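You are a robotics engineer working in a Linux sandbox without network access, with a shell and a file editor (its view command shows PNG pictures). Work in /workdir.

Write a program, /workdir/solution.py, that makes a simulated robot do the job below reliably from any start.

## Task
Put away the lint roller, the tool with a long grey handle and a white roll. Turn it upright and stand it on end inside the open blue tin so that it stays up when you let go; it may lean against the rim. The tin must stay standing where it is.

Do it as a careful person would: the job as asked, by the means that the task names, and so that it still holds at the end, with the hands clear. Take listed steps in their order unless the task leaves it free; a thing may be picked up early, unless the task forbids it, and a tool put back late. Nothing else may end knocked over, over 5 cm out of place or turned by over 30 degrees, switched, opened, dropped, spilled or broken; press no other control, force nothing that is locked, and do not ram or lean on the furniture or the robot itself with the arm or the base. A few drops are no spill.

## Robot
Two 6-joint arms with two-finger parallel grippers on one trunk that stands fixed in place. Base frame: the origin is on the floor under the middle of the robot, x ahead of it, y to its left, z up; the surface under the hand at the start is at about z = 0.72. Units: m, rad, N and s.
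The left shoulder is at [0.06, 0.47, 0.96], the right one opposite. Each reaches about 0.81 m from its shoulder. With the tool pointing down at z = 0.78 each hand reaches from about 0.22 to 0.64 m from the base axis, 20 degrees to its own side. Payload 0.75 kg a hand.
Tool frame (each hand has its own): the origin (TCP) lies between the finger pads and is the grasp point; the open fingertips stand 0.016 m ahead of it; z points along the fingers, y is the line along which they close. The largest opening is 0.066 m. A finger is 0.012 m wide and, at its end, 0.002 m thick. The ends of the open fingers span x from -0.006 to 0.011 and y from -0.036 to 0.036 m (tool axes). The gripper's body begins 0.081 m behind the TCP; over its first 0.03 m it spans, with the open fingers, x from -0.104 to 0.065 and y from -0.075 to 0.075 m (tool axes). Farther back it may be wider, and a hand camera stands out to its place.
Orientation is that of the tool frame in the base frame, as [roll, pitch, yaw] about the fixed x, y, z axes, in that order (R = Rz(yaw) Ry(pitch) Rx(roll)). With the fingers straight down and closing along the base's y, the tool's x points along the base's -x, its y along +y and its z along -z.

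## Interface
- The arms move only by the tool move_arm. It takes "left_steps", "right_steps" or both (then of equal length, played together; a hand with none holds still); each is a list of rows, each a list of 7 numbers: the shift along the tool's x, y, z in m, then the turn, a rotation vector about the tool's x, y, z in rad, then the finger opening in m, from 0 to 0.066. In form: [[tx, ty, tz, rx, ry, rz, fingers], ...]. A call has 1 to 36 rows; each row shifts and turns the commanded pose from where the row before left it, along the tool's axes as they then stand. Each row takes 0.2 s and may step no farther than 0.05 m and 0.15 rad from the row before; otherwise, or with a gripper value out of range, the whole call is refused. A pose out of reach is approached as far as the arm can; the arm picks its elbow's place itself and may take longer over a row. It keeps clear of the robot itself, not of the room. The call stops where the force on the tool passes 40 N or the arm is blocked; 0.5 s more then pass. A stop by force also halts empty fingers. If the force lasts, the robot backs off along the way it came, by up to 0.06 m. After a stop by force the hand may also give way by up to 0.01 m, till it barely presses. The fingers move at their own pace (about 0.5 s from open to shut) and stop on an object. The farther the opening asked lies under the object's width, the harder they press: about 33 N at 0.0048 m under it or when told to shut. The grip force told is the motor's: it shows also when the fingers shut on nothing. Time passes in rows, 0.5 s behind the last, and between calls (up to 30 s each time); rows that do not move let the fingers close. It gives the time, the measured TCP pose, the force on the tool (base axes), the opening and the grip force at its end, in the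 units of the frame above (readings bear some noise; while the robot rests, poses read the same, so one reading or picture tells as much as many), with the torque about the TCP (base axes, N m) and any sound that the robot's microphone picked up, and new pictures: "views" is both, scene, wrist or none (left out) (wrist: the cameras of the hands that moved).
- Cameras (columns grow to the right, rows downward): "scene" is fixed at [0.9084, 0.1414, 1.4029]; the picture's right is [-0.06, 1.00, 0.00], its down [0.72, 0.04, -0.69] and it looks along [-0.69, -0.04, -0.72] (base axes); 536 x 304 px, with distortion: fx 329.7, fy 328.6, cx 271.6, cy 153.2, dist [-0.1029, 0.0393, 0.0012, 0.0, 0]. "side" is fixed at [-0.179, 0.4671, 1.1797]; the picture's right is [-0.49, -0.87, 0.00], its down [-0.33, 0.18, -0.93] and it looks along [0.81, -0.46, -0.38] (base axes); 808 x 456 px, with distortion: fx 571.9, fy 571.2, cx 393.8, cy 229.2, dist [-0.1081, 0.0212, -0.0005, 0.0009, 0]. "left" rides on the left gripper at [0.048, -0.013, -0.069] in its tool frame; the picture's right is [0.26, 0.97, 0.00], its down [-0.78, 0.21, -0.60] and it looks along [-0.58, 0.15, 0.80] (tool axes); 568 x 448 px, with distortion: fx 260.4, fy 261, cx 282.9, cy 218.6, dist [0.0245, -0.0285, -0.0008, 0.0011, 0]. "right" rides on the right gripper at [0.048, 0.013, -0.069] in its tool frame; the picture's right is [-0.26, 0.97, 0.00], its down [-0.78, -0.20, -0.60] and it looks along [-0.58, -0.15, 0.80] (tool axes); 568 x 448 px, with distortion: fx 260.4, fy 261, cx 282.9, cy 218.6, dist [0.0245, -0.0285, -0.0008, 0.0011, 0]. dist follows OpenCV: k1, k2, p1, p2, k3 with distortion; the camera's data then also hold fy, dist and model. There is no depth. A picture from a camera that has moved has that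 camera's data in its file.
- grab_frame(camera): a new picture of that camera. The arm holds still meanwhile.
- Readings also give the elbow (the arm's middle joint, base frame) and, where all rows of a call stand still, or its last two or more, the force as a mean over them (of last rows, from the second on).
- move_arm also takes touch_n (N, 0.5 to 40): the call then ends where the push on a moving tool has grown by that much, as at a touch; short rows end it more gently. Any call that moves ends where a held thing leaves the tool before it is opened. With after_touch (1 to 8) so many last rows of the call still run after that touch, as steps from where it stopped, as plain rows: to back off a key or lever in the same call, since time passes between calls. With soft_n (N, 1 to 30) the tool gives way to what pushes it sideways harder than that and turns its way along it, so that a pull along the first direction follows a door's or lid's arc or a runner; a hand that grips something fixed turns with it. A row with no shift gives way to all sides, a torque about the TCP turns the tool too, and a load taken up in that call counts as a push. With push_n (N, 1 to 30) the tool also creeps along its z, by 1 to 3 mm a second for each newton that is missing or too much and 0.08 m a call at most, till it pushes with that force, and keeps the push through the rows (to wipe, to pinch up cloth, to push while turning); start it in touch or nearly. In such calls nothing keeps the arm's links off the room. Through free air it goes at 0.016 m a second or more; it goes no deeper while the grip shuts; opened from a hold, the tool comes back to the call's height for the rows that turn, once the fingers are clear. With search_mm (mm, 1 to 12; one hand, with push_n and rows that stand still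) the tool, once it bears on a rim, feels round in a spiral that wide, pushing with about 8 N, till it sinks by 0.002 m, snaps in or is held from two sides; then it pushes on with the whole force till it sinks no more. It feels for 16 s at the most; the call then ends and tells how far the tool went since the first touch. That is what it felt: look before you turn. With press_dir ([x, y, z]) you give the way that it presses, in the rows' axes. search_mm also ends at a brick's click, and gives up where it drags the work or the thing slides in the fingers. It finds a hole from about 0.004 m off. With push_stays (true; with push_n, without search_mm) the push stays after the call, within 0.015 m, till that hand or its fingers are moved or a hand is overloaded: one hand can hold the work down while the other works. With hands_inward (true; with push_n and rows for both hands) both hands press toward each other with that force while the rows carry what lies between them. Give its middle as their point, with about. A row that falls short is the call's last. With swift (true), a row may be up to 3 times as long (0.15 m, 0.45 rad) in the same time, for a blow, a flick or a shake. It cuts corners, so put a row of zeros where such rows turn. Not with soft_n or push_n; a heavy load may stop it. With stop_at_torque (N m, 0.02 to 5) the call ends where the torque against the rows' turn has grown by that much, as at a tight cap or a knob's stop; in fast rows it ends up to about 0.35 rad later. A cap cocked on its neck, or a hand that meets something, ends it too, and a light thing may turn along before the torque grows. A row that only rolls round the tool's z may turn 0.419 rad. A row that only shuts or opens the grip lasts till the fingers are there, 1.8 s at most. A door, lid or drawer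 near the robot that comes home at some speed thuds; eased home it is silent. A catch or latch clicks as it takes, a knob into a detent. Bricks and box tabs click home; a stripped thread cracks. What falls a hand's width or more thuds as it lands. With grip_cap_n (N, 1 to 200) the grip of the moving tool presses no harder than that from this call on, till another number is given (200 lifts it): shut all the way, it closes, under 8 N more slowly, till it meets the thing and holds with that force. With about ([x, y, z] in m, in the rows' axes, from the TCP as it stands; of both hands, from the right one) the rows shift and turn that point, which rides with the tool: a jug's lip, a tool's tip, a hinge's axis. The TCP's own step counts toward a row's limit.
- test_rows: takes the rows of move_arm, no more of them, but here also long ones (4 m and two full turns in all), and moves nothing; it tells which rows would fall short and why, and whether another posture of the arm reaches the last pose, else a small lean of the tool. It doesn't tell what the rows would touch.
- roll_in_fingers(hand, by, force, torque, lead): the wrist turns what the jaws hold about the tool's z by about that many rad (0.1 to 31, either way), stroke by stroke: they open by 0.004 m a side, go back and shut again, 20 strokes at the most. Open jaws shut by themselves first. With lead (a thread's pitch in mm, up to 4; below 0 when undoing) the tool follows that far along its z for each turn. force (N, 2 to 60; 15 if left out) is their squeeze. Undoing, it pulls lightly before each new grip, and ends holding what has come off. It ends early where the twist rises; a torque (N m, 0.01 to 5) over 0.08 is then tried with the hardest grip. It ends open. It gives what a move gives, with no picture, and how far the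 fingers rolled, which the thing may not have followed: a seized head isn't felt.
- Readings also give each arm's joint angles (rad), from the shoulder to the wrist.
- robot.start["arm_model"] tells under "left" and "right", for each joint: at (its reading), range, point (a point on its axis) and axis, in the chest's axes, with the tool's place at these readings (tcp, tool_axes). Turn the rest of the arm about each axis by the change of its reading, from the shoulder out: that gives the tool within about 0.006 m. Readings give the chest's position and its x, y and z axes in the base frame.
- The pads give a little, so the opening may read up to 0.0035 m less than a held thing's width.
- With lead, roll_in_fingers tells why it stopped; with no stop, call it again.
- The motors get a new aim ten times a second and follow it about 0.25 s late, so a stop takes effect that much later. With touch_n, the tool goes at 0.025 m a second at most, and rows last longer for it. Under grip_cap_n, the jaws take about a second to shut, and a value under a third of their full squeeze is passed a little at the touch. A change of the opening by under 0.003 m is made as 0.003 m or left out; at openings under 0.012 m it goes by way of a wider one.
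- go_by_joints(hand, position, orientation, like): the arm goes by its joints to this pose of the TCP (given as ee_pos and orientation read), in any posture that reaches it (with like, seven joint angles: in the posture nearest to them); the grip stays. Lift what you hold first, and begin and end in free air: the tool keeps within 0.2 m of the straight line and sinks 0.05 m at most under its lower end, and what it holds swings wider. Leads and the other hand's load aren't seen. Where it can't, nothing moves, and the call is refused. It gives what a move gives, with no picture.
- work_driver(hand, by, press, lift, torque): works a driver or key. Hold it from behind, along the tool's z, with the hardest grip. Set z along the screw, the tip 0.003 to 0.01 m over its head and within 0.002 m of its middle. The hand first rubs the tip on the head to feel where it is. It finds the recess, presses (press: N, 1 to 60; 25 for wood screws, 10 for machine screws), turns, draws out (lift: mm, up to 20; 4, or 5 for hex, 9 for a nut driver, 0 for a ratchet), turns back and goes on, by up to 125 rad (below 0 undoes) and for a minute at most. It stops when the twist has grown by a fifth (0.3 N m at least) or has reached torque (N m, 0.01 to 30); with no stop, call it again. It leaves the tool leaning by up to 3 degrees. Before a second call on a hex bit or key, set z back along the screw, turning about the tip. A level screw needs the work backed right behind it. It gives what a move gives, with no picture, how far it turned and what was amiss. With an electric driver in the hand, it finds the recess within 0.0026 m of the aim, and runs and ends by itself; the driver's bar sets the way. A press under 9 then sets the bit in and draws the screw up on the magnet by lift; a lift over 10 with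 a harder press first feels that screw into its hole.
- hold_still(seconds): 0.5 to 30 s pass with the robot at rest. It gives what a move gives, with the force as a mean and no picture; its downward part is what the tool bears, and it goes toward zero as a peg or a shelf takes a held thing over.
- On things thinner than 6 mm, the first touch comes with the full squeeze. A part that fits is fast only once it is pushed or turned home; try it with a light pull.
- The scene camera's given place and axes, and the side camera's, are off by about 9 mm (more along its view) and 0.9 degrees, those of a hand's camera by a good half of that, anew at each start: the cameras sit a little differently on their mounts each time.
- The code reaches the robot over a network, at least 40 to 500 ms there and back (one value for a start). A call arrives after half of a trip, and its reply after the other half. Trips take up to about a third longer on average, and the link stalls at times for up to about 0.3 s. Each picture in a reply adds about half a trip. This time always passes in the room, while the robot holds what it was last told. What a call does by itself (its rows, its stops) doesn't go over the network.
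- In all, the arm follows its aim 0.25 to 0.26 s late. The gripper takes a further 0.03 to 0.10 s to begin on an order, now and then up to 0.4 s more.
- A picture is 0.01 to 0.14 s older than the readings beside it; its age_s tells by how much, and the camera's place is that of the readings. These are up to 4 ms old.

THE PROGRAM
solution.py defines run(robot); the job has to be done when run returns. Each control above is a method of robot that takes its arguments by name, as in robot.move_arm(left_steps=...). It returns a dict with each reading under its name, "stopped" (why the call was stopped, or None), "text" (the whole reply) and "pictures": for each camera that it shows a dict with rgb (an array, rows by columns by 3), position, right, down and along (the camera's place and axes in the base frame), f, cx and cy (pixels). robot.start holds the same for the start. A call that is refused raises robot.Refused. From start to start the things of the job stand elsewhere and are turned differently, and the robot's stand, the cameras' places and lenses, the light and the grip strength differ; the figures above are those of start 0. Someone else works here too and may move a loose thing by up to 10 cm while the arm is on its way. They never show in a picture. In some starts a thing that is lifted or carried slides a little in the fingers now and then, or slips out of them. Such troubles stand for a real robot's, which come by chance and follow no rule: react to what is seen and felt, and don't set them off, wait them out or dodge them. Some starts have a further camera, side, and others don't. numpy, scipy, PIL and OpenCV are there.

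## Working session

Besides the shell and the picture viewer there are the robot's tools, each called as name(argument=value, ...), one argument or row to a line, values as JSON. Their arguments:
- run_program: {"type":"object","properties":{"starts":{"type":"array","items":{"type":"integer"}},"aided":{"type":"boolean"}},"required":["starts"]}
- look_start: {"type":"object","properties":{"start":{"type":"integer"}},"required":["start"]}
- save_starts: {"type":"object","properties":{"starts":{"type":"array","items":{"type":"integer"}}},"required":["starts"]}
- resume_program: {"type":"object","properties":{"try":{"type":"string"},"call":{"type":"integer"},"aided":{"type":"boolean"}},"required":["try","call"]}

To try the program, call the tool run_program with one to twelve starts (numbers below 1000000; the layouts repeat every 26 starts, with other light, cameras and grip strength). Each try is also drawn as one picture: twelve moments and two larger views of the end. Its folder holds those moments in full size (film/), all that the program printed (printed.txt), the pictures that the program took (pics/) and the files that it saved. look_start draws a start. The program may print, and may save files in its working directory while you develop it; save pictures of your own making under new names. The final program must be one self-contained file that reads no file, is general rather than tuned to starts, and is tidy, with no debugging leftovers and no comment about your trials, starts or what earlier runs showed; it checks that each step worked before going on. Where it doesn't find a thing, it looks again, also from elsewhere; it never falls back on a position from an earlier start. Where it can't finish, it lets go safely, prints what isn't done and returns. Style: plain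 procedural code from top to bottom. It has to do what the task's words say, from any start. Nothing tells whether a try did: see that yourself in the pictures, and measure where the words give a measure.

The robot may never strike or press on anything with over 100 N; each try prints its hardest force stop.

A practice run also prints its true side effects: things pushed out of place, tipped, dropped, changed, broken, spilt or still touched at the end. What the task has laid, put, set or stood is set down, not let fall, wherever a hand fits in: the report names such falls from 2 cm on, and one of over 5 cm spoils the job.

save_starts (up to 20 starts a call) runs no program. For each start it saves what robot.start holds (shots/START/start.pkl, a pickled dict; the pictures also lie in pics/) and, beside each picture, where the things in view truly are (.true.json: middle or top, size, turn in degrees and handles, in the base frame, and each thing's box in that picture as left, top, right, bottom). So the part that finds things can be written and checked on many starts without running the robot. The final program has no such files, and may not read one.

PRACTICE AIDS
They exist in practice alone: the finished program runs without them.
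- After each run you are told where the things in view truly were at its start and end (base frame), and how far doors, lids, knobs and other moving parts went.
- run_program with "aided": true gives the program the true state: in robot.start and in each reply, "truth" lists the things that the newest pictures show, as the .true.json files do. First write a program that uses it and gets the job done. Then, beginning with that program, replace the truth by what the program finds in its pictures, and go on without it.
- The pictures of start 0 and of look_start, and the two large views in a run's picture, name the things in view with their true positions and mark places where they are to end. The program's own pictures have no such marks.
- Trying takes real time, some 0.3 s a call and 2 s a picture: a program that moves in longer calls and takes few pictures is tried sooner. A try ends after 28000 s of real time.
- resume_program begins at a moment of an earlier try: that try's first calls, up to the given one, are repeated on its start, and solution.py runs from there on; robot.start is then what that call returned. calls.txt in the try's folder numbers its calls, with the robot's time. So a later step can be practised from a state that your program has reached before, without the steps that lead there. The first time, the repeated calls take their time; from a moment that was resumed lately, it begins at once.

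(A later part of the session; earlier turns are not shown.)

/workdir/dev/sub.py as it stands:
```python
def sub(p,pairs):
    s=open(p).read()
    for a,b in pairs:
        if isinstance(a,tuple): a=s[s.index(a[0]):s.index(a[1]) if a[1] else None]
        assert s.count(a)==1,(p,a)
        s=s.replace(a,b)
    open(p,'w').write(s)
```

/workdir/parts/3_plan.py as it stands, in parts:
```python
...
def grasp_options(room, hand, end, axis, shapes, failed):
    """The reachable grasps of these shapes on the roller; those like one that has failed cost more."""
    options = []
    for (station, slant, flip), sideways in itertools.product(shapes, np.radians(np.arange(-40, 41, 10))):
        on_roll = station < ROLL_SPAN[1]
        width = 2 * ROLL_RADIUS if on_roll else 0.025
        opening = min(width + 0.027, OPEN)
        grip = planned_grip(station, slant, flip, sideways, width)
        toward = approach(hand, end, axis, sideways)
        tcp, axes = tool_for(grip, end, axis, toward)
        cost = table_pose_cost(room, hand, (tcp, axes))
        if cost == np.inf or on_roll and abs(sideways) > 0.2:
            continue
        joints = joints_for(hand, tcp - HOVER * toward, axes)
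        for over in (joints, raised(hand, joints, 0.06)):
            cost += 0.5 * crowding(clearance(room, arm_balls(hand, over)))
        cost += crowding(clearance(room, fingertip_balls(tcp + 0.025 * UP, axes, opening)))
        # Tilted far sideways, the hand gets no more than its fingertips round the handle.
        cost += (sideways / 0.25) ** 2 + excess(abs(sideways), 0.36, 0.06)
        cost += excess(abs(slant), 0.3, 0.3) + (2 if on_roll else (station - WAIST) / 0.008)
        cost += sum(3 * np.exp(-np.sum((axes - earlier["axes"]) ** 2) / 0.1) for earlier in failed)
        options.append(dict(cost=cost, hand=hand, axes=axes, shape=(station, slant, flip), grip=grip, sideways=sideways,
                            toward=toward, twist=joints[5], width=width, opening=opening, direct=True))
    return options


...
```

```bash
cd /workdir && cat parts/2_vision.py; cat dev/sub.py; cat dev/brief.py; cat dev/story.py; ls runs | tail -20
```

```text
# ---------------------------------------------------------------- pictures

def body(place, axes, doubt, pivot=(0, 0, 0), **more):
    """A rigid thing to be fitted. Doubt holds the spreads of its shift and of its turn about pivot."""
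    return dict(place=np.array(place, float), axes=np.array(axes, float), doubt=np.array(doubt, float),
                pivot=np.array(pivot, float), moved=np.zeros(6), **more)


def pivot_of(thing):
    return thing["place"] + thing["axes"] @ thing["pivot"]


def nudge(thing, step):
    pivot = pivot_of(thing) + step[:3]
    thing["axes"] = turn(step[3:]) @ thing["axes"]
    thing["place"] = pivot - thing["axes"] @ thing["pivot"]
    thing["moved"] = thing["moved"] + step


def colour_maps(picture):
    """How much each pixel looks like the tin, the roller, the roll, a finger or bare wood."""
    def above(values, threshold, width):
        return np.clip((values - threshold) / width + 0.5, 0, 1).astype(np.float32)

    rgb = cv2.GaussianBlur(picture["rgb"].astype(np.float32), (0, 0), 0.6)
    tone = np.log((rgb[..., 2] + 5) / (rgb[..., 0] + 5))
    light = rgb.mean(2)
    woody = (tone < -0.45) & (light > 60)
    grey = (np.abs(tone + 0.1) < 0.3) & (light > 25)
    light /= np.median(light[woody]) if woody.any() else 130
    blueness = np.log((rgb[..., 2] + 5) / (rgb[..., 1] + 5)) - 0.1 * tone
    blueness -= np.median(blueness[grey]) if grey.any() else 0
    blue = above(blueness, 0.17, 0.07) * (tone > -0.25)
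    pale = above(tone, -0.37, 0.16) * (1 - blue) * above(light, 0.6, 0.2)
    wood = (tone < -0.45) & (light > 0.65) & (rgb[..., 1] > 0.45 * rgb[..., 0])
    return dict(rgb=rgb, blue=blue, pale=pale, white=pale * above(light, 0.95, 0.4),
                dark=1 - above(light, 0.55, 0.2), wood=ndimage.minimum_filter(wood, 3))


def camera_axes(picture):
    return np.column_stack([picture["right"], picture["down"], picture["along"]])


def fixed_view(picture):
    return body(picture["position"], camera_axes(picture), [0.006] * 3 + [0.01] * 3,
                picture=picture, maps=colour_maps(picture), slack=2)


def hand_view(picture, tool, mount):
    """The view of a hand's camera, whose doubt is that of the tool's read pose."""
    tcp, tool_axes = tool
    place = picture["position"] + tool_axes @ mount[:3]
    axes = turn(tool_axes @ mount[3:]) @ camera_axes(picture)
    return body(place, axes, [0.005] * 3 + [0.045] * 3, (tcp - place) @ axes,
                picture=picture, maps=colour_maps(picture), slack=8)


def project(view, points):
    """Pixels of points, and whether they are in the picture."""
    lens = view["picture"]
    local = (points - view["place"]) @ view["axes"]
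    depth = np.maximum(local[..., 2], 1e-3)
    x, y = np.clip(local[..., 0] / depth, -1.4, 1.4), np.clip(local[..., 1] / depth, -1.1, 1.1)
    k1, k2, p1, p2, k3 = lens.get("dist", np.zeros(5))
    rr = x * x + y * y
    gain = 1 + rr * (k1 + rr * (k2 + rr * k3))
    u = lens["f"] * (x * gain + 2 * p1 * x * y + p2 * (rr + 2 * x * x)) + lens["cx"]
    v = lens.get("fy", lens["f"]) * (y * gain + p1 * (rr + 2 * y * y) + 2 * p2 * x * y) + lens["cy"]
    rows, columns = lens["rgb"].shape[:2]
    inside = (local[..., 2] > 0.01) & (u > 0) & (u < columns - 1) & (v > 0) & (v < rows - 1)
    return np.stack([u, v], -1), inside


def colour_at(view, colour, points):
    """The colour map at the points' pixels, and 0 outside the picture."""
    pixels, inside = project(view, points)
    pixels = np.rint(pixels * inside[..., None]).astype(int)
    return view["maps"][colour][pixels[..., 1], pixels[..., 0]] * inside


# ---------------------------------------------------------------- outline fitting

ON_TABLE_DOUBT = [0.05, 0.05, 0.001, 0.02, 0.02, 0.5]
FREE_DOUBT = [0.008, 0.008, 0.008, 0.15, 0.15, 0.15]


def tin_model(foot):
    return body(foot, np.eye(3), [0.05, 0.05, 0.001, 0.004, 0.004, 0.004], colour="blue",
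                wall=(TIN_RADIUS, 0.0, TIN_HEIGHT), profile=[])


def roller_model(end, axis, doubt):
    return body(end, frame(axis, [0.3, 0.2, 0.5]), doubt, [0, 0, WAIST], colour="pale",
                wall=(ROLL_RADIUS, *ROLL_SPAN), profile=HANDLE)


def round_outline(thing, eye):
    """The outline of a round solid seen from eye: points, outward normals, and how far it is flattened there."""
    axis = thing["axes"][:, 2]
    axes = frame(axis, eye - thing["place"])
    away, _, height = (eye - thing["place"]) @ axes
    radius, low, high = thing["wall"]
    rows = []
    for profile in ([(low, radius, radius), (high, radius, radius)], thing["profile"]):
        for start, stop in zip(np.array(profile), np.array(profile[1:])):
            length, growth, _ = stop - start
            count = int(np.ceil(np.hypot(length, growth) / 0.005))
            for s, r, least in np.linspace(start, stop, 2 * count + 1)[1::2]:
                cos = (r + growth / length * (height - s)) / away
                for sin in np.sqrt(1 - cos * cos) * np.array([1, -1]) if abs(cos) < 1 else []:
                    rows.append([r * cos, r * sin, s, cos, sin, -growth / length, r - least])
    # Where a rim passes before or behind the handle's neck, it is no part of the outline.
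    for s, outward, neck in ((low, -1, 0), (high, 1, thing["profile"][0][1] if thing["profile"] else 0)):
        for angle in np.linspace(0, 2 * np.pi, 40, endpoint=False):
            cos, sin = np.cos(angle), np.sin(angle)
            side_faces, end_faces = away * cos - radius, outward * (height - s)
            if side_faces * end_faces < 0 and radius * abs(sin) >= neck * (1 - radius * cos / away):
                rows.append([radius * cos, radius * sin, s, cos, sin, outward * abs(side_faces / end_faces), 0])
    rows = np.array(rows)
    return thing["place"] + rows[:, :3] @ axes.T, unit(rows[:, 3:6]) @ axes.T, rows[:, 6]


def finger_outline(eye):
    """The same for the ends of the open fingers, in the tool's frame."""
    points, normals = [], []
    for side in (1, -1):
        flip = np.array([1, side, 1])
        for start, stop in FINGER_EDGES:
            line = np.linspace(start, stop, 12) * flip
            normal = unit(np.cross(line[-1] - line[0], line[0] - eye))
            points.append(line[1:-1])
            normals += [normal * np.sign(normal @ (line[0] - FINGER_CORE * flip))] * 10
    return np.vstack(points), np.array(normals), np.zeros(len(normals))


def hidden_by(thing, points, eye):
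    """Whether the thing's cylinder wall stands between the points and eye."""
    radius, low, high = thing["wall"]
    start, ray = (points - thing["place"]) @ thing["axes"], unit(eye - points) @ thing["axes"]
    a = (ray[:, :2] ** 2).sum(1) + 1e-9
    b = (start[:, :2] * ray[:, :2]).sum(1)
    square = b * b - a * ((start[:, :2] ** 2).sum(1) - (radius - 0.001) ** 2)
    hidden = np.zeros(len(points), bool)
    for sign in (1, -1):
        way = (sign * np.sqrt(np.maximum(square, 0)) - b) / a
        station = start[:, 2] + way * ray[:, 2]
        hidden |= (square > 0) & (way > 0.002) & (station > low) & (station < high)
    return hidden


def find_edges(view, colour, points, normals, reach):
    """How far out along each normal the colour ends, how clear that edge is, and a pixel's size there."""
    pixels, _ = project(view, points)
    way = project(view, points + 0.001 * normals)[0] - pixels
    pixel = 0.001 / np.maximum(np.linalg.norm(way, axis=1), 0.05)
    offsets = np.maximum(0.5 * pixel, reach / 12)[:, None] * np.arange(-20, 21)
    lines = (pixels[:, None] + offsets[..., None] * way[:, None] / 0.001).astype(np.float32)

    def along(image):
        return cv2.remap(image, lines, None, cv2.INTER_LINEAR, borderMode=cv2.BORDER_REPLICATE)

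    fall = ndimage.correlate1d(along(view["maps"][colour]), np.array([0, 1, 1, 1, 0, 0, 0, -1, -1, -1, 0]) / 3, axis=1)
    liking = np.exp(-0.5 * (offsets / np.maximum(reach, 2 * pixel)[:, None]) ** 2)
    best = (fall * liking).argmax(1)
    change = (np.gradient(along(view["maps"]["rgb"]), axis=1) ** 2).sum(2) + 1e-6
    near = change ** 2 * (np.abs(np.arange(41) - best[:, None]) <= 4)
    return (near * offsets).sum(1) / near.sum(1), fall[np.arange(len(best)), best], pixel


def fit(views, things, hints=None):
    """Move things and cameras till the outlines lie on the pictures' edges.

    hints maps (view number, thing number) to the shift at which that view shows the thing. Each
    such pair has two unknowns of its own: the blur of its edges and how flat the thing looks. Each
    thing gets "seen": for each view, the number of outline points that lie on an edge.
    """
    bodies = views + things
    pairs = list(itertools.product(range(len(views)), range(len(things))))
    first = 6 * len(bodies)
    looks = np.zeros((len(pairs), 2))
    prior = np.concatenate([b["doubt"] for b in bodies] + [[0.4, 0.3]] * len(pairs)) ** -2.0
    reaches = [0.012, 0.012, 0.012, 0.008, 0.008, 0.005, 0.005, 0.003, 0.002, 0.002]
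    for reach in ([None] if hints else []) + reaches:
        matrix = np.diag(prior)
        pull = -prior * np.concatenate([b["moved"] for b in bodies] + list(looks))
        for thing in things:
            thing["seen"] = np.zeros(len(views))
        for number, (v, t) in enumerate(pairs):
            view, thing = views[v], things[t]
            if hints is not None and (v, t) not in hints:
                continue
            eye = view["place"]
            points, normals, flat = round_outline(thing, eye) if "wall" in thing else finger_outline(eye)
            points = points - (0.4 + looks[number, 1]) * flat[:, None] * normals
            shown = project(view, points)[1]
            for other in things:
                if "wall" in other:
                    shown &= ~hidden_by(other, points, eye)
            points, normals, flat = points[shown], normals[shown], flat[shown]
            if len(points) < 8:
                continue
            if reach is None:
                miss, pixel = normals @ hints[v, t], np.full(len(points), 0.002)
                weight = np.full(len(points), 0.008 ** -2)
            else:
                miss, clear, pixel = find_edges(view, thing["colour"], points, normals, reach)
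                spread = np.maximum(pixel, reach / 3)
                weight = (clear > 0.4) / (1 + (miss / spread) ** 2) ** 2 / spread ** 2
                thing["seen"][v] = ((clear > 0.4) & (np.abs(miss) < np.maximum(1.5 * pixel, 0.001))).sum()
            slopes = np.zeros((len(points), len(prior)))
            for index, sign in ((v, -1), (len(views) + t, 1)):
                lever = np.cross(points - pivot_of(bodies[index]), normals)
                slopes[:, 6 * index:6 * index + 6] = sign * np.hstack([normals, lever])
            slopes[:, first + 2 * number:first + 2 * number + 2] = np.c_[pixel, -flat]
            matrix += slopes.T @ (slopes * weight[:, None])
            pull += slopes.T @ (weight * miss)
        step = np.linalg.solve(matrix, pull)
        for index, b in enumerate(bodies):
            nudge(b, step[6 * index:6 * index + 6])
        looks[:, 1] = np.clip(looks[:, 1] + step[first + 1::2], -0.7, 0.9)


def mount_error(picture, tool):
    """The shift and turn of a hand's camera on its mount, from the open fingers; None if they are unclear."""
    tcp, tool_axes = tool
    view = body((picture["position"] - tcp) @ tool_axes, tool_axes.T @ camera_axes(picture),
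                [0.004] * 3 + [0.006] * 3, picture=picture, maps=colour_maps(picture))
    fingers = body([0, 0, 0], np.eye(3), [1e-5] * 6, colour="dark")
    fit([view], [fingers])
    return view["moved"] if fingers["seen"][0] >= 50 else None


# ---------------------------------------------------------------- searching

def likeness(view, probes, origins, axes):
    """How well a view shows a solid at each of these places.

    A probe is a colour, a weight and spots (station, sideways, toward the camera).
    """
    side = unit(np.cross(axes, view["place"] - origins))
    basis = np.stack([np.broadcast_to(axes, side.shape), side, np.cross(side, axes)], -2)
    return sum(weight * colour_at(view, colour, origins[..., None, :] + np.array(points) @ basis).mean(-1)
               for colour, weight, points in probes)


def spots(stations, sideways):
    return [(s, a, 0.0) for s in stations for a in sideways]


TIN_PROBES = [("blue", 0.6, spots((0.02, 0.055, 0.09), (-0.034, 0, 0.034))),
              ("blue", 0.4, [(0.0, 0, 0.033), (TIN_HEIGHT, 0, -0.033)]),
              ("blue", -0.7, spots((0.02, 0.055, 0.09), (-0.058, 0.058))),
              ("blue", -0.5, [(-0.006, 0, 0.058), (TIN_HEIGHT + 0.006, 0, -0.058)])]
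ROLLER_PROBES = [("white", 0.55, spots((0.012, 0.04, 0.068, 0.096), (-0.016, 0, 0.016))),
                 ("pale", 0.45, spots((0.125, 0.145, 0.165, 0.185, 0.205), (0,))),
                 ("pale", -0.6, spots((0.015, 0.055, 0.095), (-0.038, 0.038)) + spots((-0.035,), (0,))),
                 ("pale", -0.6, spots((0.15, 0.175, 0.2), (-0.025, 0.025)) + spots((0.24,), (0,)))]
GRID = np.stack(np.meshgrid(np.arange(0.2, 0.9, 0.01), np.arange(-0.55, 0.7, 0.01), [0.0], indexing="ij"), -1)[:, :, 0]
YAWS = np.radians(np.arange(0, 360, 10))


def agreed_cell(views, scores):
    """The cell (x, y, way) that the views agree on, their vote, and each view's own cell near it."""
    widened = [ndimage.maximum_filter(score, (2 * view["slack"] + 1,) * 2 + (3,), mode=("constant", "constant", "wrap"))
               for view, score in zip(views, scores)]
    votes = sum(np.maximum(score - 0.4, 0) for score in widened) + 0.05 * sum(np.maximum(s, 0) for s in scores)
    cell = np.unravel_index(votes.argmax(), votes.shape)
    own = {}
    for v, (score, wide) in enumerate(zip(scores, widened)):
        if wide[cell] > 0.5:
            peaks = np.argwhere(score == wide[cell])
            own[v] = tuple(peaks[np.abs(peaks[:, :2] - cell[:2]).max(1).argmin()])
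    return cell, own


def search_foot(views, probes):
    """Where on the table an upright thing stands, and the shift at which each view shows it, if any does."""
    feet = GRID + TABLE_Z * UP
    cell, own = agreed_cell(views, [likeness(view, probes, feet, UP)[..., None] for view in views])
    return feet[cell[:2]], {v: feet[c[:2]] - feet[cell[:2]] for v, c in own.items()}


def search_tin(views):
    """The standing tin and the shift at which each view shows it, or None."""
    foot, shifts = search_foot(views, TIN_PROBES)
    return (tin_model(foot), shifts) if shifts else None


def search_roller_on_end(views):
    """The same for a roller that stands on the table."""
    foot, shifts = search_foot(views, ROLLER_PROBES)
    return (roller_model(foot, UP, ON_TABLE_DOUBT), shifts) if shifts else None


def search_lying_roller(views):
    """The same for a roller that lies on the table."""
    middles = GRID + (TABLE_Z + ROLL_RADIUS) * UP
    axes = np.array([heading(yaw) for yaw in YAWS])
    scores = []
    for view in views:
        score = np.zeros(GRID.shape[:2] + YAWS.shape)
        pale = ndimage.maximum_filter(colour_at(view, "pale", middles), 3) > 0.5
        score[pale] = likeness(view, ROLLER_PROBES, middles[pale][:, None] - 0.09 * axes, axes)
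        scores.append(score)
    cell, own = agreed_cell(views, scores)
    shifts = {v: middles[c[:2]] - middles[cell[:2]] for v, c in own.items()}
    axis = axes[cell[2]]
    return (roller_model(middles[cell[:2]] - 0.09 * axis, axis, ON_TABLE_DOUBT), shifts) if own else None


def search_roller_near(views, roller):
    """The same for a roller that is about where it was seen before."""
    end, axis = roller["place"], roller["axes"][:, 2]
    shifts = {}
    for v, view in enumerate(views):
        steps = np.arange(-0.024, 0.025, 0.004)
        grid = np.array(list(itertools.product(steps, steps, [0.0])))
        score = likeness(view, ROLLER_PROBES, end + grid, axis) - np.linalg.norm(grid, axis=1)
        if score.max() > 0.25:
            shifts[v] = grid[ndimage.uniform_filter(score.reshape(len(steps), -1), 3).argmax()]
    return (roller_model(end, axis, ON_TABLE_DOUBT), shifts) if shifts else None


def likeliest_roller(views, ends, axes, penalty):
    """The roller at the one of these places that the views show best."""
    best = (sum(likeness(view, ROLLER_PROBES, ends, axes) for view in views) - penalty).argmax()
    return roller_model(ends[best], axes[best], FREE_DOUBT)


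def search_held_roller(views, tool, grip, swivel, drift):
    """The roller in the fingers. It may have slid or swivelled, and the tool drifted from its read pose."""
    across = unit(np.cross(grip[1], [0, 1, 0]))
    turns = np.array([[0, angle, 0] + twist * across
                      for angle in np.arange(-swivel, swivel + 0.01, 0.06) for twist in np.arange(-0.12, 0.13, 0.06)])
    slides = np.array([along * grip[1] + deeper * across + [0, aside, 0] for along in np.arange(-0.036, 0.025, 0.012)
                       for deeper, aside in itertools.product(np.arange(-drift, drift + 0.001, 0.008), repeat=2)])
    axes = tool[1] @ Rotation.from_rotvec(turns).as_matrix()
    ends = tool[0] + (grip[0] + slides) @ axes.transpose(0, 2, 1)
    penalty = 0.3 * np.linalg.norm(turns, axis=1)[:, None] + 3 * np.linalg.norm(slides, axis=1)
    return likeliest_roller(views, ends.reshape(-1, 3), np.repeat(axes @ grip[1], len(slides), 0), penalty.ravel())


def search_standing_roller(views, tin):
    """The roller on the tin's floor, upright or leaning."""
    slopes = np.array(list(itertools.product(np.arange(-0.4, 0.41, 0.04), repeat=2)))
    offsets = np.array(list(itertools.product((-0.01, 0, 0.01), repeat=2)))
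    slopes, offsets = np.repeat(slopes, len(offsets), 0), np.tile(offsets, (len(slopes), 1))
    ends = tin["place"] + np.c_[offsets - 0.04 * slopes, TIN_FLOOR + 0.015 * np.linalg.norm(slopes, axis=1)]
    return likeliest_roller(views, ends, unit(np.c_[slopes, np.ones(len(slopes))]), np.linalg.norm(slopes, axis=1))


def fit_found(views, found):
    """Fit what the searches found, on copies; gives the views, and each thing or None."""
    views, things = [dict(view) for view in views], [entry and dict(entry[0]) for entry in found]
    hints = {(v, t): hint for t, entry in enumerate(filter(None, found)) for v, hint in entry[1].items()}
    if hints:
        fit(views, list(filter(None, things)), hints)
    return [views] + [thing if thing and thing["seen"].max() >= 25 else None for thing in things]


def as_placed(thing, views):
    """A search's result for a thing that the views need no shift to show."""
    return thing, {v: np.zeros(3) for v in range(len(views))}


def best_roller(fits):
    """Of these fits of views, tin and roller, the first, unless clearly more of another's outline is borne out."""
    return max(fits, key=lambda result: result[2]["seen"].sum() + 10 * (result is fits[0]) if result[2] else 0)


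def sub(p,pairs):
    s=open(p).read()
    for a,b in pairs:
        if isinstance(a,tuple): a=s[s.index(a[0]):s.index(a[1]) if a[1] else None]
        assert s.count(a)==1,(p,a)
        s=s.replace(a,b)
    open(p,'w').write(s)
import sys,re,numpy as np
def nums(s): return np.array([float(x) for x in re.findall(r'-?\d+\.?\d*(?:e-?\d+)?',s)])
for name in sys.argv[1:]:
    print('==',name); out=[]; Fm=(0,0); gap=None
    for l in open('/workdir/runs/%s/trace.txt'%name.split('/')[-1]):
        l=l.strip().replace('np.float64','').replace('array',''); w=l.split()
        if not w: continue
        tr=re.search(r'TRUE c (\[.*?\]) yaw (\S+) tilt (\S+)',l)
        if ' travel ' in l:
            m=re.search(r'F (\S+) st (\S+) gap (\S+)',l); Fm=max(Fm,(float(m[1]),float(m[2])))
            if float(m[3])<0.06: gap=m[3]
            dp=nums(re.search(r'dp (\[.*?\])',l)[1])
            if np.abs(dp).max()>14: print('  ',w[0],'travel',w[3],'dp',dp,'st',m[2])
        elif ' survey ' in l:
            c=re.search(r' c (\[.*?\]) ax (\[.*?\]) seen (\[.*?\])',l)
            print('  ',w[0],'survey',c and (nums(c[3]).astype(int),'err',np.round(1000*(nums(c[1])-nums(tr[1]))) if tr else ''),tr and tr[0],l[l.index('mounts'):] if len(l[l.index('mounts'):])<20 else '')
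        elif ' lying ' in l:
            c=re.search(r'seen (\[.*?\]) err (\[.*?\])',l); print('  ',w[0],'lying',*( (nums(c[1]).astype(int),nums(c[2])) if c else ('None',)))
        elif ' held ' in l and 'STOP' not in l:
            g=re.search(r'grip (.*?) end-foot (.*?) (c |None)',l); s=re.search(r'seen (\[.*?\])',l)
            if g[1]=='None': print('  ',w[0],'held NONE',s and nums(s[1]),tr and tr[0]); continue
            G=nums(g[1]); c=re.search(r' c (\[.*?\]) ax',l); t=re.search(r'tin \(\((\[.*?\])',l); tt=re.search(r'tilt \S+ tin (\[.*?\])',l)
            e=np.round(1000*(nums(c[1])-nums(t[1])-(nums(tr[1])-nums(tt[1])+[0,0,.055]))) if tr and tt else ''
            print('  ',w[0],'held slant %.0f st %.3f gap %s'%(np.degrees(-np.arcsin(G[5])),-G[:3]@G[3:],gap),'e-f',nums(g[2]).astype(int),'seen',nums(s[1]).astype(int),'relerr',e,tr and 'tilt '+tr[3])
        elif ' fingers ' in l:
            if w[4]=='0': print('  ',w[0],'shut',w[5],w[6])
        else: print('  ',re.sub(r'\s+',' ',l)[:200])
    print('   max F',Fm)
# reconstruct what happened in an untraced run from its pictures
import sys, json, pickle, glob, os
sys.path.insert(0,'/workdir'); sys.dont_write_bytecode=True
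from solution import *
from PIL import Image, ImageDraw
np.set_printoptions(suppress=True,linewidth=200,precision=3)
start=pickle.load(open('/workdir/shots/47/start.pkl','rb'))
def pic(f):
    j=f[:-3]+'json'
    if not os.path.exists(j): j=os.path.dirname(f)+'/000_'+f.split('_')[-1][:-3]+'json'
    p={k:(np.array(v) if isinstance(v,list) else v) for k,v in json.load(open(j)).items()}
    p['rgb']=np.array(Image.open(f).convert('RGB')); return p
rel={}
for h in SIDE:
    t=tool_read(start,h); p=start['pictures'][h]
    rel[h]=((p['position']-t[0])@t[1], t[1].T@camera_axes(p))
def tool_of(p,h):
    A=camera_axes(p)@rel[h][1].T
    return p['position']-A@rel[h][0],A
for d in sys.argv[1:]:
    print('==',d)
    groups=[];g=[]
    for f in sorted(glob.glob(d+'/pics/*.png'))[4:]:
        g.append(f)
        if 'side' in f: groups.append(g); g=[]
    s=''
    for g in groups:
        if len(g)==4:
            V=[]
            for f in g:
                c=f.split('_')[-1][:-4]; p=pic(f)
                V.append(hand_view(p,tool_of(p,c),np.zeros(6)) if c in SIDE else fixed_view(p))
            V,tin,r=fit_found(V,[search_tin(V),search_lying_roller(V)])
            ok=r and r['seen'].sum()>130
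            print('  ',s); s=''
            print('  ',os.path.basename(g[0])[:3],'survey tin',tin and tin['place'][:2],'roller',(r['place']+.1085*r['axes'][:,2])[:2] if ok else 'not lying', round(np.degrees(np.arctan2(*(-r['axes'][1::-1,2])))) if ok else '')
        else: s+=os.path.basename(g[0])[:5]+' '
029_start1031
029_start13
029_start14
029_start16
029_start17
029_start18
029_start21
029_start22
029_start36
029_start7
029_start8
029_start84
030_start22
031_start22
032_start0
032_start19
032_start2
032_start21
032_start3
032_start8
```

```bash
cd /workdir && python - <<'E'
import sys; sys.path.insert(0,'dev')
from sub import sub
sub('parts/3_plan.py',[("""        if cost == np.inf or on_roll and abs(sideways) > 0.2:
            continue
""","""        # Held level with its camera underneath, the hand would not see the roller against the table.
        if cost == np.inf or (on_roll and abs(sideways) > 0.2) or (axis[2] > 0.85 and flip == 1):
            continue
""")])
E
./mk.sh; python dev/brief.py runs/032_start3 | tail -60; cat runs/032_start3/printed.txt
```

```text
== runs/032_start3
   #7 survey (array([119,  91, 133,  83]), 'err', array([1., 2., 0.])) TRUE c [0.561, 0.057, 0.746] yaw 4.0 tilt 0 mounts ['right']
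   plan 0.3s cost 2.0 left shape [ 0.132 26.002 1. ] side 10 twist 2.08 direct True failed 0
   #13 lying [ 84 110  87] [-1.9 -1.6 -0.8 -0.4 -0.8  1. ]
   #19 lying [78 98 84] [-2.  -1.4 -0.  -0.1 -0.7  1.4]
   #24 lying [58 95 71] [-1.5 -0.7  1.2 -0.1  0.7  0.3]
   #27 shut 0.0236 28.2
   #32 held slant 26 st 0.130 gap 0.0235 e-f [276 117  73] seen [63 85 76] relerr [3. 0. 2.] tilt 2
   #39 held slant 27 st 0.127 gap 0.0235 e-f [148 100 152] seen [ 19 105  70] relerr [ 2.  1. -3.] tilt 91
   #44 held slant 27 st 0.128 gap 0.0235 e-f [149 102 100] seen [ 42 109  94] relerr [ 0. -0. -3.] tilt 90
   #49 held slant 27 st 0.127 gap 0.0235 e-f [150 102  40] seen [ 66 105 117] relerr [ 1. -0. -3.] tilt 90
   #54 held slant 27 st 0.128 gap 0.0235 e-f [149 103  13] seen [ 78 101 103] relerr [ 1. -0. -3.] tilt 90
   STAGED
   #64 survey (array([ 96,  88, 119,  92]), 'err', array([-2.,  1., -1.])) TRUE c [0.541, 0.06, 0.828] yaw 121.0 tilt 90 
   plan 0.5s cost 1.4 left shape [ 0.132 16.001 1. ] side 0 twist -0.01 direct True failed 0
   #70 lying None
   #78 survey (array([106,  87, 118,  93]), 'err', array([-2.,  1., -1.])) TRUE c [0.541, 0.06, 0.828] yaw 121.0 tilt 90 
   plan 0.5s cost 3.6 left shape [ 0.132 16.001 1. ] side -10 twist -0.22 direct True failed 1
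   #84 lying None
   #92 survey (array([109,  88, 116,  90]), 'err', array([-2.,  1., -1.])) TRUE c [0.541, 0.06, 0.828] yaw 121.0 tilt 90 
   plan 0.4s cost 3.7 left shape [ 0.132 16.001 1. ] side 20 twist 0.41 direct True failed 2
   #98 lying None
   #106 survey (array([107,  88, 116,  92]), 'err', array([-2.,  1., -1.])) TRUE c [0.541, 0.06, 0.828] yaw 121.0 tilt 90 
   plan 0.5s cost 4.8 left shape [0.132 0. 1. ] side 0 twist -0.01 direct True failed 3
   #112 lying None
   #120 survey (array([ 94,  86, 115,  93]), 'err', array([-2.,  1., -1.])) TRUE c [0.541, 0.06, 0.828] yaw 121.0 tilt 90 
   plan 0.5s cost 5.5 left shape [ 0.132 16.001 1. ] side -20 twist -0.42 direct True failed 4
   #127 lying None
   #136 survey (array([104,  85, 118,  90]), 'err', array([-2.,  1., -1.])) TRUE c [0.541, 0.06, 0.828] yaw 121.0 tilt 90 
   plan 0.5s cost 5.7 left shape [ 0.132 26.002 1. ] side 10 twist 0.33 direct True failed 5
   #142 lying None
   #150 survey (array([109,  86, 119,  91]), 'err', array([-2.,  0., -1.])) TRUE c [0.541, 0.06, 0.828] yaw 121.0 tilt 90 
   plan 0.5s cost 6.1 right shape [0.141 8.001 1. ] side 10 twist 0.26 direct True failed 6
   #157 lying None
   #166 survey (array([109,  89, 117,  92]), 'err', array([-2.,  0., -1.])) TRUE c [0.541, 0.06, 0.828] yaw 121.0 tilt 90 
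   plan 0.5s cost 6.7 left shape [0.132 8.001 1. ] side 10 twist 0.15 direct True failed 7
   #172 lying None
   #180 survey (array([109,  89, 117,  90]), 'err', array([-2.,  1., -1.])) TRUE c [0.541, 0.06, 0.828] yaw 121.0 tilt 90 
   max F (27.0, 0.553)
The roller is not where it was; looking for it again.
The roller is not where it was; looking for it again.
The roller is not where it was; looking for it again.
The roller is not where it was; looking for it again.
The roller is not where it was; looking for it again.
The roller is not where it was; looking for it again.
The roller is not where it was; looking for it again.
The roller is not where it was; looking for it again.
Not done: the lint roller is still not in the tin.
```

run_program(
  starts=[0,2,3,8,19,21],
  aided=true,
)

```text
start 0: the program ran to its end; ended at 299 s after 181 calls; force stops 0; side effects: none; picture: runs/033_start0/film.png
truly, at the start (base frame, m): lint roller middle [0.454, 0.186, 0.746], turned -178.0 degrees; tin pegs top [0.563, 0.044, 0.724], turned 173.0 degrees; radio tuning knob middle [0.466, 0.442, 0.776], turned to 0.0 degrees (shut 0.0, open 270.0); radio volume knob middle [0.461, 0.489, 0.776], turned to 0.0 degrees (shut 0.0, open 270.0); radio middle [0.507, 0.546, 0.816], turned -84.0 degrees; pegs tin middle [0.563, 0.044, 0.775], turned 173.0 degrees; hand vacuum power button middle [0.674, -0.371, 0.872], slid to -0.0 (shut 0.0, open 0.002); hand vacuum middle [0.666, -0.292, 0.796], turned -84.0 degrees
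truly, at the end (base frame, m): lint roller middle [0.562, 0.042, 0.832], turned 148.0 degrees
truly, parts that move: radio tuning knob turns from 0 (shut) to 270 (open) degrees: 0 at the start, 0 to 0 on the way, 0 at the end; radio volume knob turns from 0 (shut) to 270 (open) degrees: 0 at the start, 0 to 0 on the way, 0 at the end; hand vacuum power button slides from 0 (shut) to 2 (open) mm: -0 at the start, -0 to -0 on the way, -0 at the end
The lint roller stands in the tin.

start 2: the program ran to its end; ended at 251 s after 178 calls; force stops 0; side effects: none; picture: runs/033_start2/film.png
truly, at the start (base frame, m): lint roller middle [0.462, 0.329, 0.746], turned -90.0 degrees; tin pegs top [0.426, -0.065, 0.724], turned 4.0 degrees; pegs tin middle [0.426, -0.065, 0.775], turned 4.0 degrees; radio tuning knob middle [0.537, 0.439, 0.776], turned to 0.0 degrees (shut 0.0, open 270.0); radio volume knob middle [0.536, 0.485, 0.776], turned to 0.0 degrees (shut 0.0, open 270.0); radio middle [0.587, 0.538, 0.816], turned -89.0 degrees; hand vacuum middle [0.645, -0.31, 0.796], turned -89.0 degrees
truly, at the end (base frame, m): lint roller middle [0.427, -0.062, 0.832], turned 119.0 degrees; tin pegs top [0.426, -0.065, 0.724], turned 4.0 degrees
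truly, parts that move: radio tuning knob turns from 0 (shut) to 270 (open) degrees: 0 at the start, 0 to 0 on the way, 0 at the end; radio volume knob turns from 0 (shut) to 270 (open) degrees: 0 at the start, 0 to 0 on the way, 0 at the end; hand vacuum power button slides from 0 (shut) to 2 (open) mm: -0 at the start, -0 to -0 on the way, -0 at the end
The lint roller stands in the tin.

start 3: the program ran to its end; ended at 309 s after 196 calls; force stops 0; side effects: none; picture: runs/033_start3/film.png
truly, at the start (base frame, m): lint roller middle [0.561, 0.057, 0.746], turned 4.0 degrees; tin pegs top [0.392, -0.046, 0.724], turned 83.0 degrees; pegs tin middle [0.392, -0.046, 0.775], turned 83.0 degrees; radio tuning knob middle [0.436, 0.341, 0.776], turned to 0.0 degrees (shut 0.0, open 270.0); radio volume knob middle [0.435, 0.388, 0.776], turned to 0.0 degrees (shut 0.0, open 270.0); radio middle [0.485, 0.441, 0.816], turned -88.0 degrees; hand vacuum middle [0.623, -0.404, 0.796], turned -88.0 degrees; hand vacuum power button middle [0.626, -0.485, 0.872], slid to -0.0 (shut 0.0, open 0.002)
truly, at the end (base frame, m): lint roller middle [0.395, -0.047, 0.832], turned 68.0 degrees; tin pegs top [0.392, -0.046, 0.724], turned 83.0 degrees; radio volume knob middle [0.435, 0.388, 0.776], turned to 0.0 degrees (shut 0.0, open 270.0); radio tuning knob middle [0.436, 0.341, 0.776], turned to 0.0 degrees (shut 0.0, open 270.0); radio middle [0.485, 0.441, 0.816], turned -88.0 degrees
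truly, parts that move: radio tuning knob turns from 0 (shut) to 270 (open) degrees: 0 at the start, 0 to 0 on the way, 0 at the end; radio volume knob turns from 0 (shut) to 270 (open) degrees: 0 at the start, 0 to 0 on the way, 0 at the end; hand vacuum power button slides from 0 (shut) to 2 (open) mm: -0 at the start, -0 to -0 on the way, -0 at the end
The roller is not where it was; looking for it again.
The lint roller stands in the tin.

start 8: the program ran to its end; ended at 259 s after 179 calls; force stops 0; side effects: none; picture: runs/033_start8/film.png
truly, at the start (base frame, m): lint roller middle [0.599, 0.217, 0.746], turned -109.0 degrees; tin pegs top [0.403, -0.015, 0.724], turned -19.0 degrees; radio tuning knob middle [0.538, 0.405, 0.776], turned to 0.0 degrees (shut 0.0, open 270.0); radio volume knob middle [0.538, 0.452, 0.776], turned to 0.0 degrees (shut 0.0, open 270.0); pegs tin middle [0.403, -0.015, 0.775], turned -19.0 degrees; radio middle [0.589, 0.504, 0.816], turned -90.0 degrees
truly, at the end (base frame, m): lint roller middle [0.402, -0.014, 0.832], turned 138.0 degrees; tin pegs top [0.403, -0.015, 0.724], turned -19.0 degrees
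truly, parts that move: radio tuning knob turns from 0 (shut) to 270 (open) degrees: 0 at the start, 0 to 0 on the way, 0 at the end; radio volume knob turns from 0 (shut) to 270 (open) degrees: 0 at the start, 0 to 0 on the way, 0 at the end; hand vacuum power button slides from 0 (shut) to 2 (open) mm: -0 at the start, -0 to -0 on the way, -0 at the end
The lint roller stands in the tin.

start 19: the program ran to its end; ended at 159 s after 110 calls; force stops 0; side effects: none; picture: runs/033_start19/film.png
truly, at the start (base frame, m): lint roller middle [0.433, 0.098, 0.746], turned -7.0 degrees; tin pegs top [0.531, -0.021, 0.724], turned -81.0 degrees; pegs tin middle [0.531, -0.021, 0.775], turned -81.0 degrees; radio tuning knob middle [0.541, 0.399, 0.776], turned to 0.0 degrees (shut 0.0, open 270.0); hand vacuum power button middle [0.615, -0.393, 0.872], slid to -0.0 (shut 0.0, open 0.002); hand vacuum middle [0.613, -0.312, 0.796], turned -88.0 degrees; radio middle [0.589, 0.499, 0.816], turned -88.0 degrees
truly, at the end (base frame, m): lint roller middle [0.532, -0.023, 0.832], turned 128.0 degrees; tin pegs top [0.531, -0.021, 0.724], turned -81.0 degrees
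truly, parts that move: radio tuning knob turns from 0 (shut) to 270 (open) degrees: 0 at the start, 0 to 0 on the way, 0 at the end; hand vacuum power button slides from 0 (shut) to 2 (open) mm: -0 at the start, -0 to -0 on the way, -0 at the end; radio volume knob turns from 0 (shut) to 270 (open) degrees: 0 at the start, 0 to 0 on the way, 0 at the end
The lint roller stands in the tin.

start 21: the program ran to its end; ended at 388 s after 237 calls; force stops 0; side effects: none; picture: runs/033_start21/film.png
truly, at the start (base frame, m): lint roller middle [0.561, 0.201, 0.746], turned -22.0 degrees; tin pegs top [0.487, -0.165, 0.724], turned -27.0 degrees; pegs tin middle [0.487, -0.165, 0.775], turned -27.0 degrees; hand vacuum power button middle [0.623, -0.417, 0.872], slid to -0.0 (shut 0.0, open 0.002); hand vacuum middle [0.625, -0.337, 0.796], turned -92.0 degrees; radio tuning knob middle [0.595, 0.357, 0.776], turned to 0.0 degrees (shut 0.0, open 270.0)
truly, at the end (base frame, m): lint roller middle [0.487, -0.168, 0.832], turned 37.0 degrees; tin pegs top [0.487, -0.165, 0.724], turned -27.0 degrees
truly, parts that move: hand vacuum power button slides from 0 (shut) to 2 (open) mm: -0 at the start, -0 to -0 on the way, -0 at the end; radio tuning knob turns from 0 (shut) to 270 (open) degrees: 0 at the start, 0 to 0 on the way, 0 at the end; radio volume knob turns from 0 (shut) to 270 (open) degrees: 0 at the start, 0 to 0 on the way, 0 at the end
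The lint roller stands in the tin.
```

```bash
cd /workdir && python dev/brief.py runs/033_start21 runs/033_start19 runs/033_start3 | cut -c1-170
```

```text
== runs/033_start21
   #7 survey (array([125,  89, 121, 118]), 'err', array([ 4.,  3., -1.])) TRUE c [0.561, 0.201, 0.746] yaw -22.0 tilt 0 mounts ['left']
   plan 0.4s cost 3.8 left shape [ 0.132 16.001 1. ] side 0 twist 2.97 direct True failed 0
   #13 lying [ 85 108 118] [ 0.2  1.  -1.9 -0.1 -1.   1.7]
   #19 lying [78 92 99] [ 1.1  1.3 -1.3  0.2 -0.2  1.5]
   #24 lying [77 96 87] [ 1.1  2.1 -0.1 -0.  -0.1  1.9]
   #27 shut 0.0204 29.1
   #32 held slant 15 st 0.134 gap 0.0204 e-f [175 324  89] seen [43 96 89] relerr [ 1. -1.  1.] tilt 1
   #39 held slant 18 st 0.135 gap 0.0199 e-f [ 57 380 149] seen [  9 105 111] relerr [-8. -6. -6.] tilt 93
   #44 held slant 17 st 0.132 gap 0.0199 e-f [ 44 373 103] seen [ 27 102 115] relerr [-3.  0. -4.] tilt 90
   #49 held slant 18 st 0.131 gap 0.0199 e-f [ 48 368  41] seen [ 53  96 123] relerr [-2.  0. -3.] tilt 91
   #54 held slant 18 st 0.131 gap 0.0199 e-f [ 49 366  16] seen [ 61 102 125] relerr [-2. -1. -3.] tilt 90
   STAGED
   #64 survey (array([124,  80, 120, 128]), 'err', array([4., 5., 0.])) TRUE c [0.535, 0.2, 0.828] yaw 149.0 tilt 90 mounts ['left']
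   plan 4.7s cost 11.9 left shape [ 0.132 20.001 -1. ] side 20 twist -2.83 direct False failed 0
   #71 lying [ 96 123 117] [3.9 7.2 4.5 0.4 0.7 2.5]
   #76 lying [ 95 123 123] [3.8 7.  4.5 0.3 0.7 2.3]
   #82 lying [ 92 120 124] [3.7 7.  2.2 0.1 0.6 1.1]
   #87 lying [ 85 112 115] [ 3.3  7.1  1.5 -0.2  0.3  0.3]
   #90 shut 0.0214 29.1
   #95 held slant 20 st 0.189 gap 0.0204 e-f [ 55 359   3] seen [ 78 110 104] relerr [-1.  0.  2.] tilt 92
   #100 held slant 19 st 0.194 gap 0.0204 e-f [ 51 356  61] seen [ 42 116 122] relerr [-2.  0. -2.] tilt 92
   #107 held slant 24 st 0.192 gap 0.0202 e-f [158 285  82] seen [ 42 101 108] relerr [ 0. -3.  1.] tilt 72
   #112 held slant 25 st 0.191 gap 0.0202 e-f [138 262  48] seen [ 90  97 109] relerr [ 0. -2.  0.] tilt 72
   #125 survey (array([121, 115, 131, 124]), 'err', array([ 4., -1., -1.])) TRUE c [0.554, 0.183, 0.746] yaw -48.0 tilt 72 mounts ['left']
   plan 0.4s cost 4.0 left shape [ 0.132 16.001 1. ] side 0 twist -2.71 direct True failed 0
   #131 lying [ 86 102 121] [ 1.2  0.9 -1.8 -0.9 -1.4  1.2]
   #137 lying [ 76 102 103] [ 2.   1.6 -0.4 -1.1 -1.4  1.1]
   #142 lying [72 91 92] [ 1.7  2.2  0.2 -1.4 -1.2  1.5]
   #145 shut 0.0178 29.0
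   #150 held slant 35 st 0.131 gap 0.0168 e-f [133 267  42] seen [65 93 94] relerr [-1. -3. -1.] tilt 79
   #156 held slant 35 st 0.133 gap 0.0166 e-f [135 267  90] seen [11 83 94] relerr [ 0. -1.  0.] tilt 79
   #161 held slant 36 st 0.130 gap 0.0166 e-f [147 260  54] seen [42 91 95] relerr [-1. -2.  0.] tilt 79
   #174 survey (array([120, 105, 128, 124]), 'err', array([ 3.,  0., -1.])) TRUE c [0.559, 0.186, 0.746] yaw -49.0 tilt 72 mounts ['left']
   plan 0.3s cost 6.0 left shape [ 0.132 16.001 1. ] side 10 twist -2.53 direct True failed 1
   #180 lying [ 85 102 120] [ 1.   1.6  0.4 -0.9 -1.5  1.3]
   #186 lying [62 76 90] [ 1.4  1.1  0.7 -1.7 -1.7  2.1]
   #191 lying [58 76 85] [ 1.5  1.1  0.9 -1.8 -1.6  1.4]
   #194 shut 0.0158 29.0
   #199 held slant 12 st 0.135 gap 0.0158 e-f [141 265  88] seen [52 82 95] relerr [ 0. -2.  2.] tilt 72
   #207 held slant 14 st 0.135 gap 0.0158 e-f [ 14  18 158] seen [ 80  81 118] relerr [ 0. -1. -4.] tilt 91
   #212 held slant 14 st 0.134 gap 0.0158 e-f [ -4   5 133] seen [ 82  85 114] relerr [ 1. -2. -3.] tilt 90
   #217 held slant 14 st 0.134 gap 0.0158 e-f [-3  4 77] seen [79 71 92] relerr [ 0. -1. -4.] tilt 90
   #222 held slant 13 st 0.135 gap 0.0158 e-f [-1  2 25] seen [48 49 69] relerr [ 0. -1. -4.] tilt 91
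   #227 held slant 13 st 0.134 gap 0.0158 e-f [ 0 -2  3] seen [42 40 61] relerr [ 0. -1. -3.] tilt 92
   #237 survey (array([35, 68, 59, 67]), 'err', array([10.,  5., -3.])) TRUE c [0.487, -0.168, 0.832] yaw 37.0 tilt 90 mounts ['left']
   max F (30.0, 0.56)
== runs/033_start19
   #7 survey (array([109, 107, 124,   0]), 'err', array([ 5., -3.,  0.])) TRUE c [0.433, 0.098, 0.746] yaw -7.0 tilt 0 
   plan 0.4s cost 1.1 left shape [ 0.132 26.002 1. ] side 0 twist 1.92 direct True failed 0
   #13 lying [ 89 107   0] [-0.9 -1.  -2.1 -0.4  0.2 -1.4]
   #19 lying [78 96  0] [-1.6 -0.7 -1.1 -0.   0.7 -1.1]
   #24 lying [61 78  0] [-0.6 -0.7 -2.1 -0.   0.1 -1.7]
   #27 shut 0.023 33.3
   #32 held slant 34 st 0.129 gap 0.0227 e-f [ 16 105  71] seen [78 78 58] relerr [ 3.  0. -1.] tilt 9
   !! STOP stopped in row 8 (left hand): the held thing left the tool; the commanded pose is now the measured one
   #33 travel l dp [  5.  11. -50.] st 0.446
   STAGED
   #47 survey (array([105, 114, 120,   0]), 'err', array([ 6., -1.,  0.])) TRUE c [0.429, 0.089, 0.746] yaw -3.0 tilt 0 
   plan 0.5s cost 2.6 left shape [0.132 8.001 1. ] side 0 twist 2.27 direct True failed 1
   #53 lying [ 80 102   0] [ 0.  -1.1 -0.6 -0.3  0.7 -1. ]
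   #59 lying [ 77 103   0] [ 0.  -0.9 -0.  -0.   1.4 -1.2]
   #64 lying [63 92  0] [-0.5 -0.5 -0.1  0.1  1.1 -0.8]
   #67 shut 0.0209 32.8
   #72 held slant 8 st 0.132 gap 0.0209 e-f [ 11 101  87] seen [72 88 72] relerr [3. 0. 1.] tilt 1
   #80 held slant 8 st 0.127 gap 0.0204 e-f [ -7  -3 171] seen [78 55 71] relerr [-1.  1. -5.] tilt 89
   #85 held slant 8 st 0.126 gap 0.0204 e-f [  2  -1 138] seen [85 50 82] relerr [ 0.  1. -4.] tilt 90
   #90 held slant 8 st 0.128 gap 0.0204 e-f [-1  0 84] seen [88 25 74] relerr [ 0.  1. -5.] tilt 90
   #95 held slant 8 st 0.127 gap 0.0204 e-f [ 4 -2 39] seen [73 33 50] relerr [-1.  0. -5.] tilt 91
   #100 held slant 8 st 0.127 gap 0.0204 e-f [ 1 -3  7] seen [59 31 44] relerr [-1.  0. -4.] tilt 90
   #110 survey (array([46, 37, 76, 55]), 'err', array([ 2.,  0., -3.])) TRUE c [0.532, -0.023, 0.832] yaw 128.0 tilt 90 
   max F (22.0, 0.495)
== runs/033_start3
   #7 survey (array([119,  92, 133,  82]), 'err', array([0., 1., 0.])) TRUE c [0.561, 0.057, 0.746] yaw 4.0 tilt 0 mounts ['right']
   plan 0.4s cost 2.0 left shape [ 0.132 26.002 1. ] side 10 twist 2.08 direct True failed 0
   #13 lying None
   #21 survey (array([119,  91, 107,  86]), 'err', array([ 0., -1.,  0.])) TRUE c [0.602, 0.102, 0.746] yaw 3.0 tilt 18 
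   plan 0.4s cost 2.0 left shape [ 0.132 26.002 1. ] side 10 twist 2.24 direct True failed 0
   #27 lying [90 80 88] [-1.5 -1.4 -0.4 -0.3 -0.7  1.1]
   #33 lying [76 79 89] [-2.6 -3.5  0.3 -0.4 -0.5  1.7]
   #38 lying [53 74 80] [-2.2 -2.3  1.6 -0.1  0.3  0.2]
   #41 shut 0.0216 28.2
   #46 held slant 26 st 0.130 gap 0.0216 e-f [317 153  79] seen [49 86 74] relerr [ 4. -2.  2.] tilt 18
   #53 held slant 27 st 0.128 gap 0.0216 e-f [188 141 155] seen [  0 109  51] relerr [ 2.  2. -3.] tilt 92
   #58 held slant 27 st 0.130 gap 0.0209 e-f [190 146  99] seen [ 29 109  61] relerr [ 2.  1. -2.] tilt 89
   #63 held slant 27 st 0.132 gap 0.0205 e-f [192 149  38] seen [ 53 107  86] relerr [ 1.  1. -3.] tilt 90
   #68 held slant 27 st 0.133 gap 0.0204 e-f [192 146  13] seen [ 62 103  92] relerr [ 0.  1. -3.] tilt 90
   STAGED
   #78 survey (array([126,  80, 119,  97]), 'err', array([-2.,  2.,  0.])) TRUE c [0.581, 0.098, 0.828] yaw 104.0 tilt 90 
   plan 4.4s cost 8.9 left shape [ 0.132 0. -1. ] side 0 twist 3.14 direct False failed 0
   #84 lying [ 94 119  94] [-1.   0.1  9.2 -1.1  1.2 -0.2]
   #90 lying [ 86 115  89] [-1.9  0.   7.4 -1.4  0.5 -0.1]
   #95 lying [ 79 106  91] [-2.4  0.6  6.7 -1.8  0.   0. ]
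   #98 shut 0.0196 28.5
   #103 held slant 1 st 0.120 gap 0.0196 e-f [180 130  58] seen [45 99 81] relerr [ 1.  0. -3.] tilt 95
   #111 held slant 1 st 0.119 gap 0.0196 e-f [140 287  89] seen [78 69 72] relerr [2. 0. 2.] tilt 38
   #116 held slant 1 st 0.122 gap 0.0196 e-f [139 292  51] seen [74 49 65] relerr [2. 3. 2.] tilt 37
   #129 survey (array([130, 115,  96,  85]), 'err', array([0., 3., 0.])) TRUE c [0.463, 0.157, 0.746] yaw 51.0 tilt 36 
   plan 0.4s cost 1.8 left shape [ 0.132 16.001 1. ] side 0 twist 1.31 direct True failed 0
   #135 lying [76 94 84] [-1.8 -2.1 -0.9 -1.8  0.5  1.2]
   #141 lying [73 89 72] [-1.7 -2.3 -0.9 -0.3  0.3  1.4]
   #146 lying [70 78 51] [-2.1 -1.7 -0.2 -0.2  0.1  1.5]
   #149 shut 0.0193 28.2
   #154 held slant 38 st 0.131 gap 0.0205 e-f [135 286  33] seen [71 77 60] relerr [2. 3. 3.] tilt 50
   #159 held slant 39 st 0.131 gap 0.0205 e-f [136 284  90] seen [ 71 107  77] relerr [2. 2. 0.] tilt 50
   #166 held slant 38 st 0.131 gap 0.0202 e-f [ -5   3 163] seen [ 72 103 106] relerr [ 2. -1. -3.] tilt 90
   #171 held slant 38 st 0.131 gap 0.0202 e-f [  0  -1 135] seen [ 76 102 107] relerr [ 1. -2. -3.] tilt 91
   #176 held slant 38 st 0.133 gap 0.0202 e-f [-1  1 84] seen [78 82 88] relerr [ 1. -2. -4.] tilt 91
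   #181 held slant 37 st 0.133 gap 0.0202 e-f [ 0  2 34] seen [61 62 72] relerr [ 1. -1. -4.] tilt 91
   #186 held slant 38 st 0.132 gap 0.0202 e-f [2 0 4] seen [53 50 60] relerr [ 1. -2. -4.] tilt 91
   #196 survey (array([67, 62, 69, 70]), 'err', array([-6.,  0., -2.])) TRUE c [0.395, -0.047, 0.832] yaw 68.0 tilt 90 
   max F (27.0, 0.55)
```

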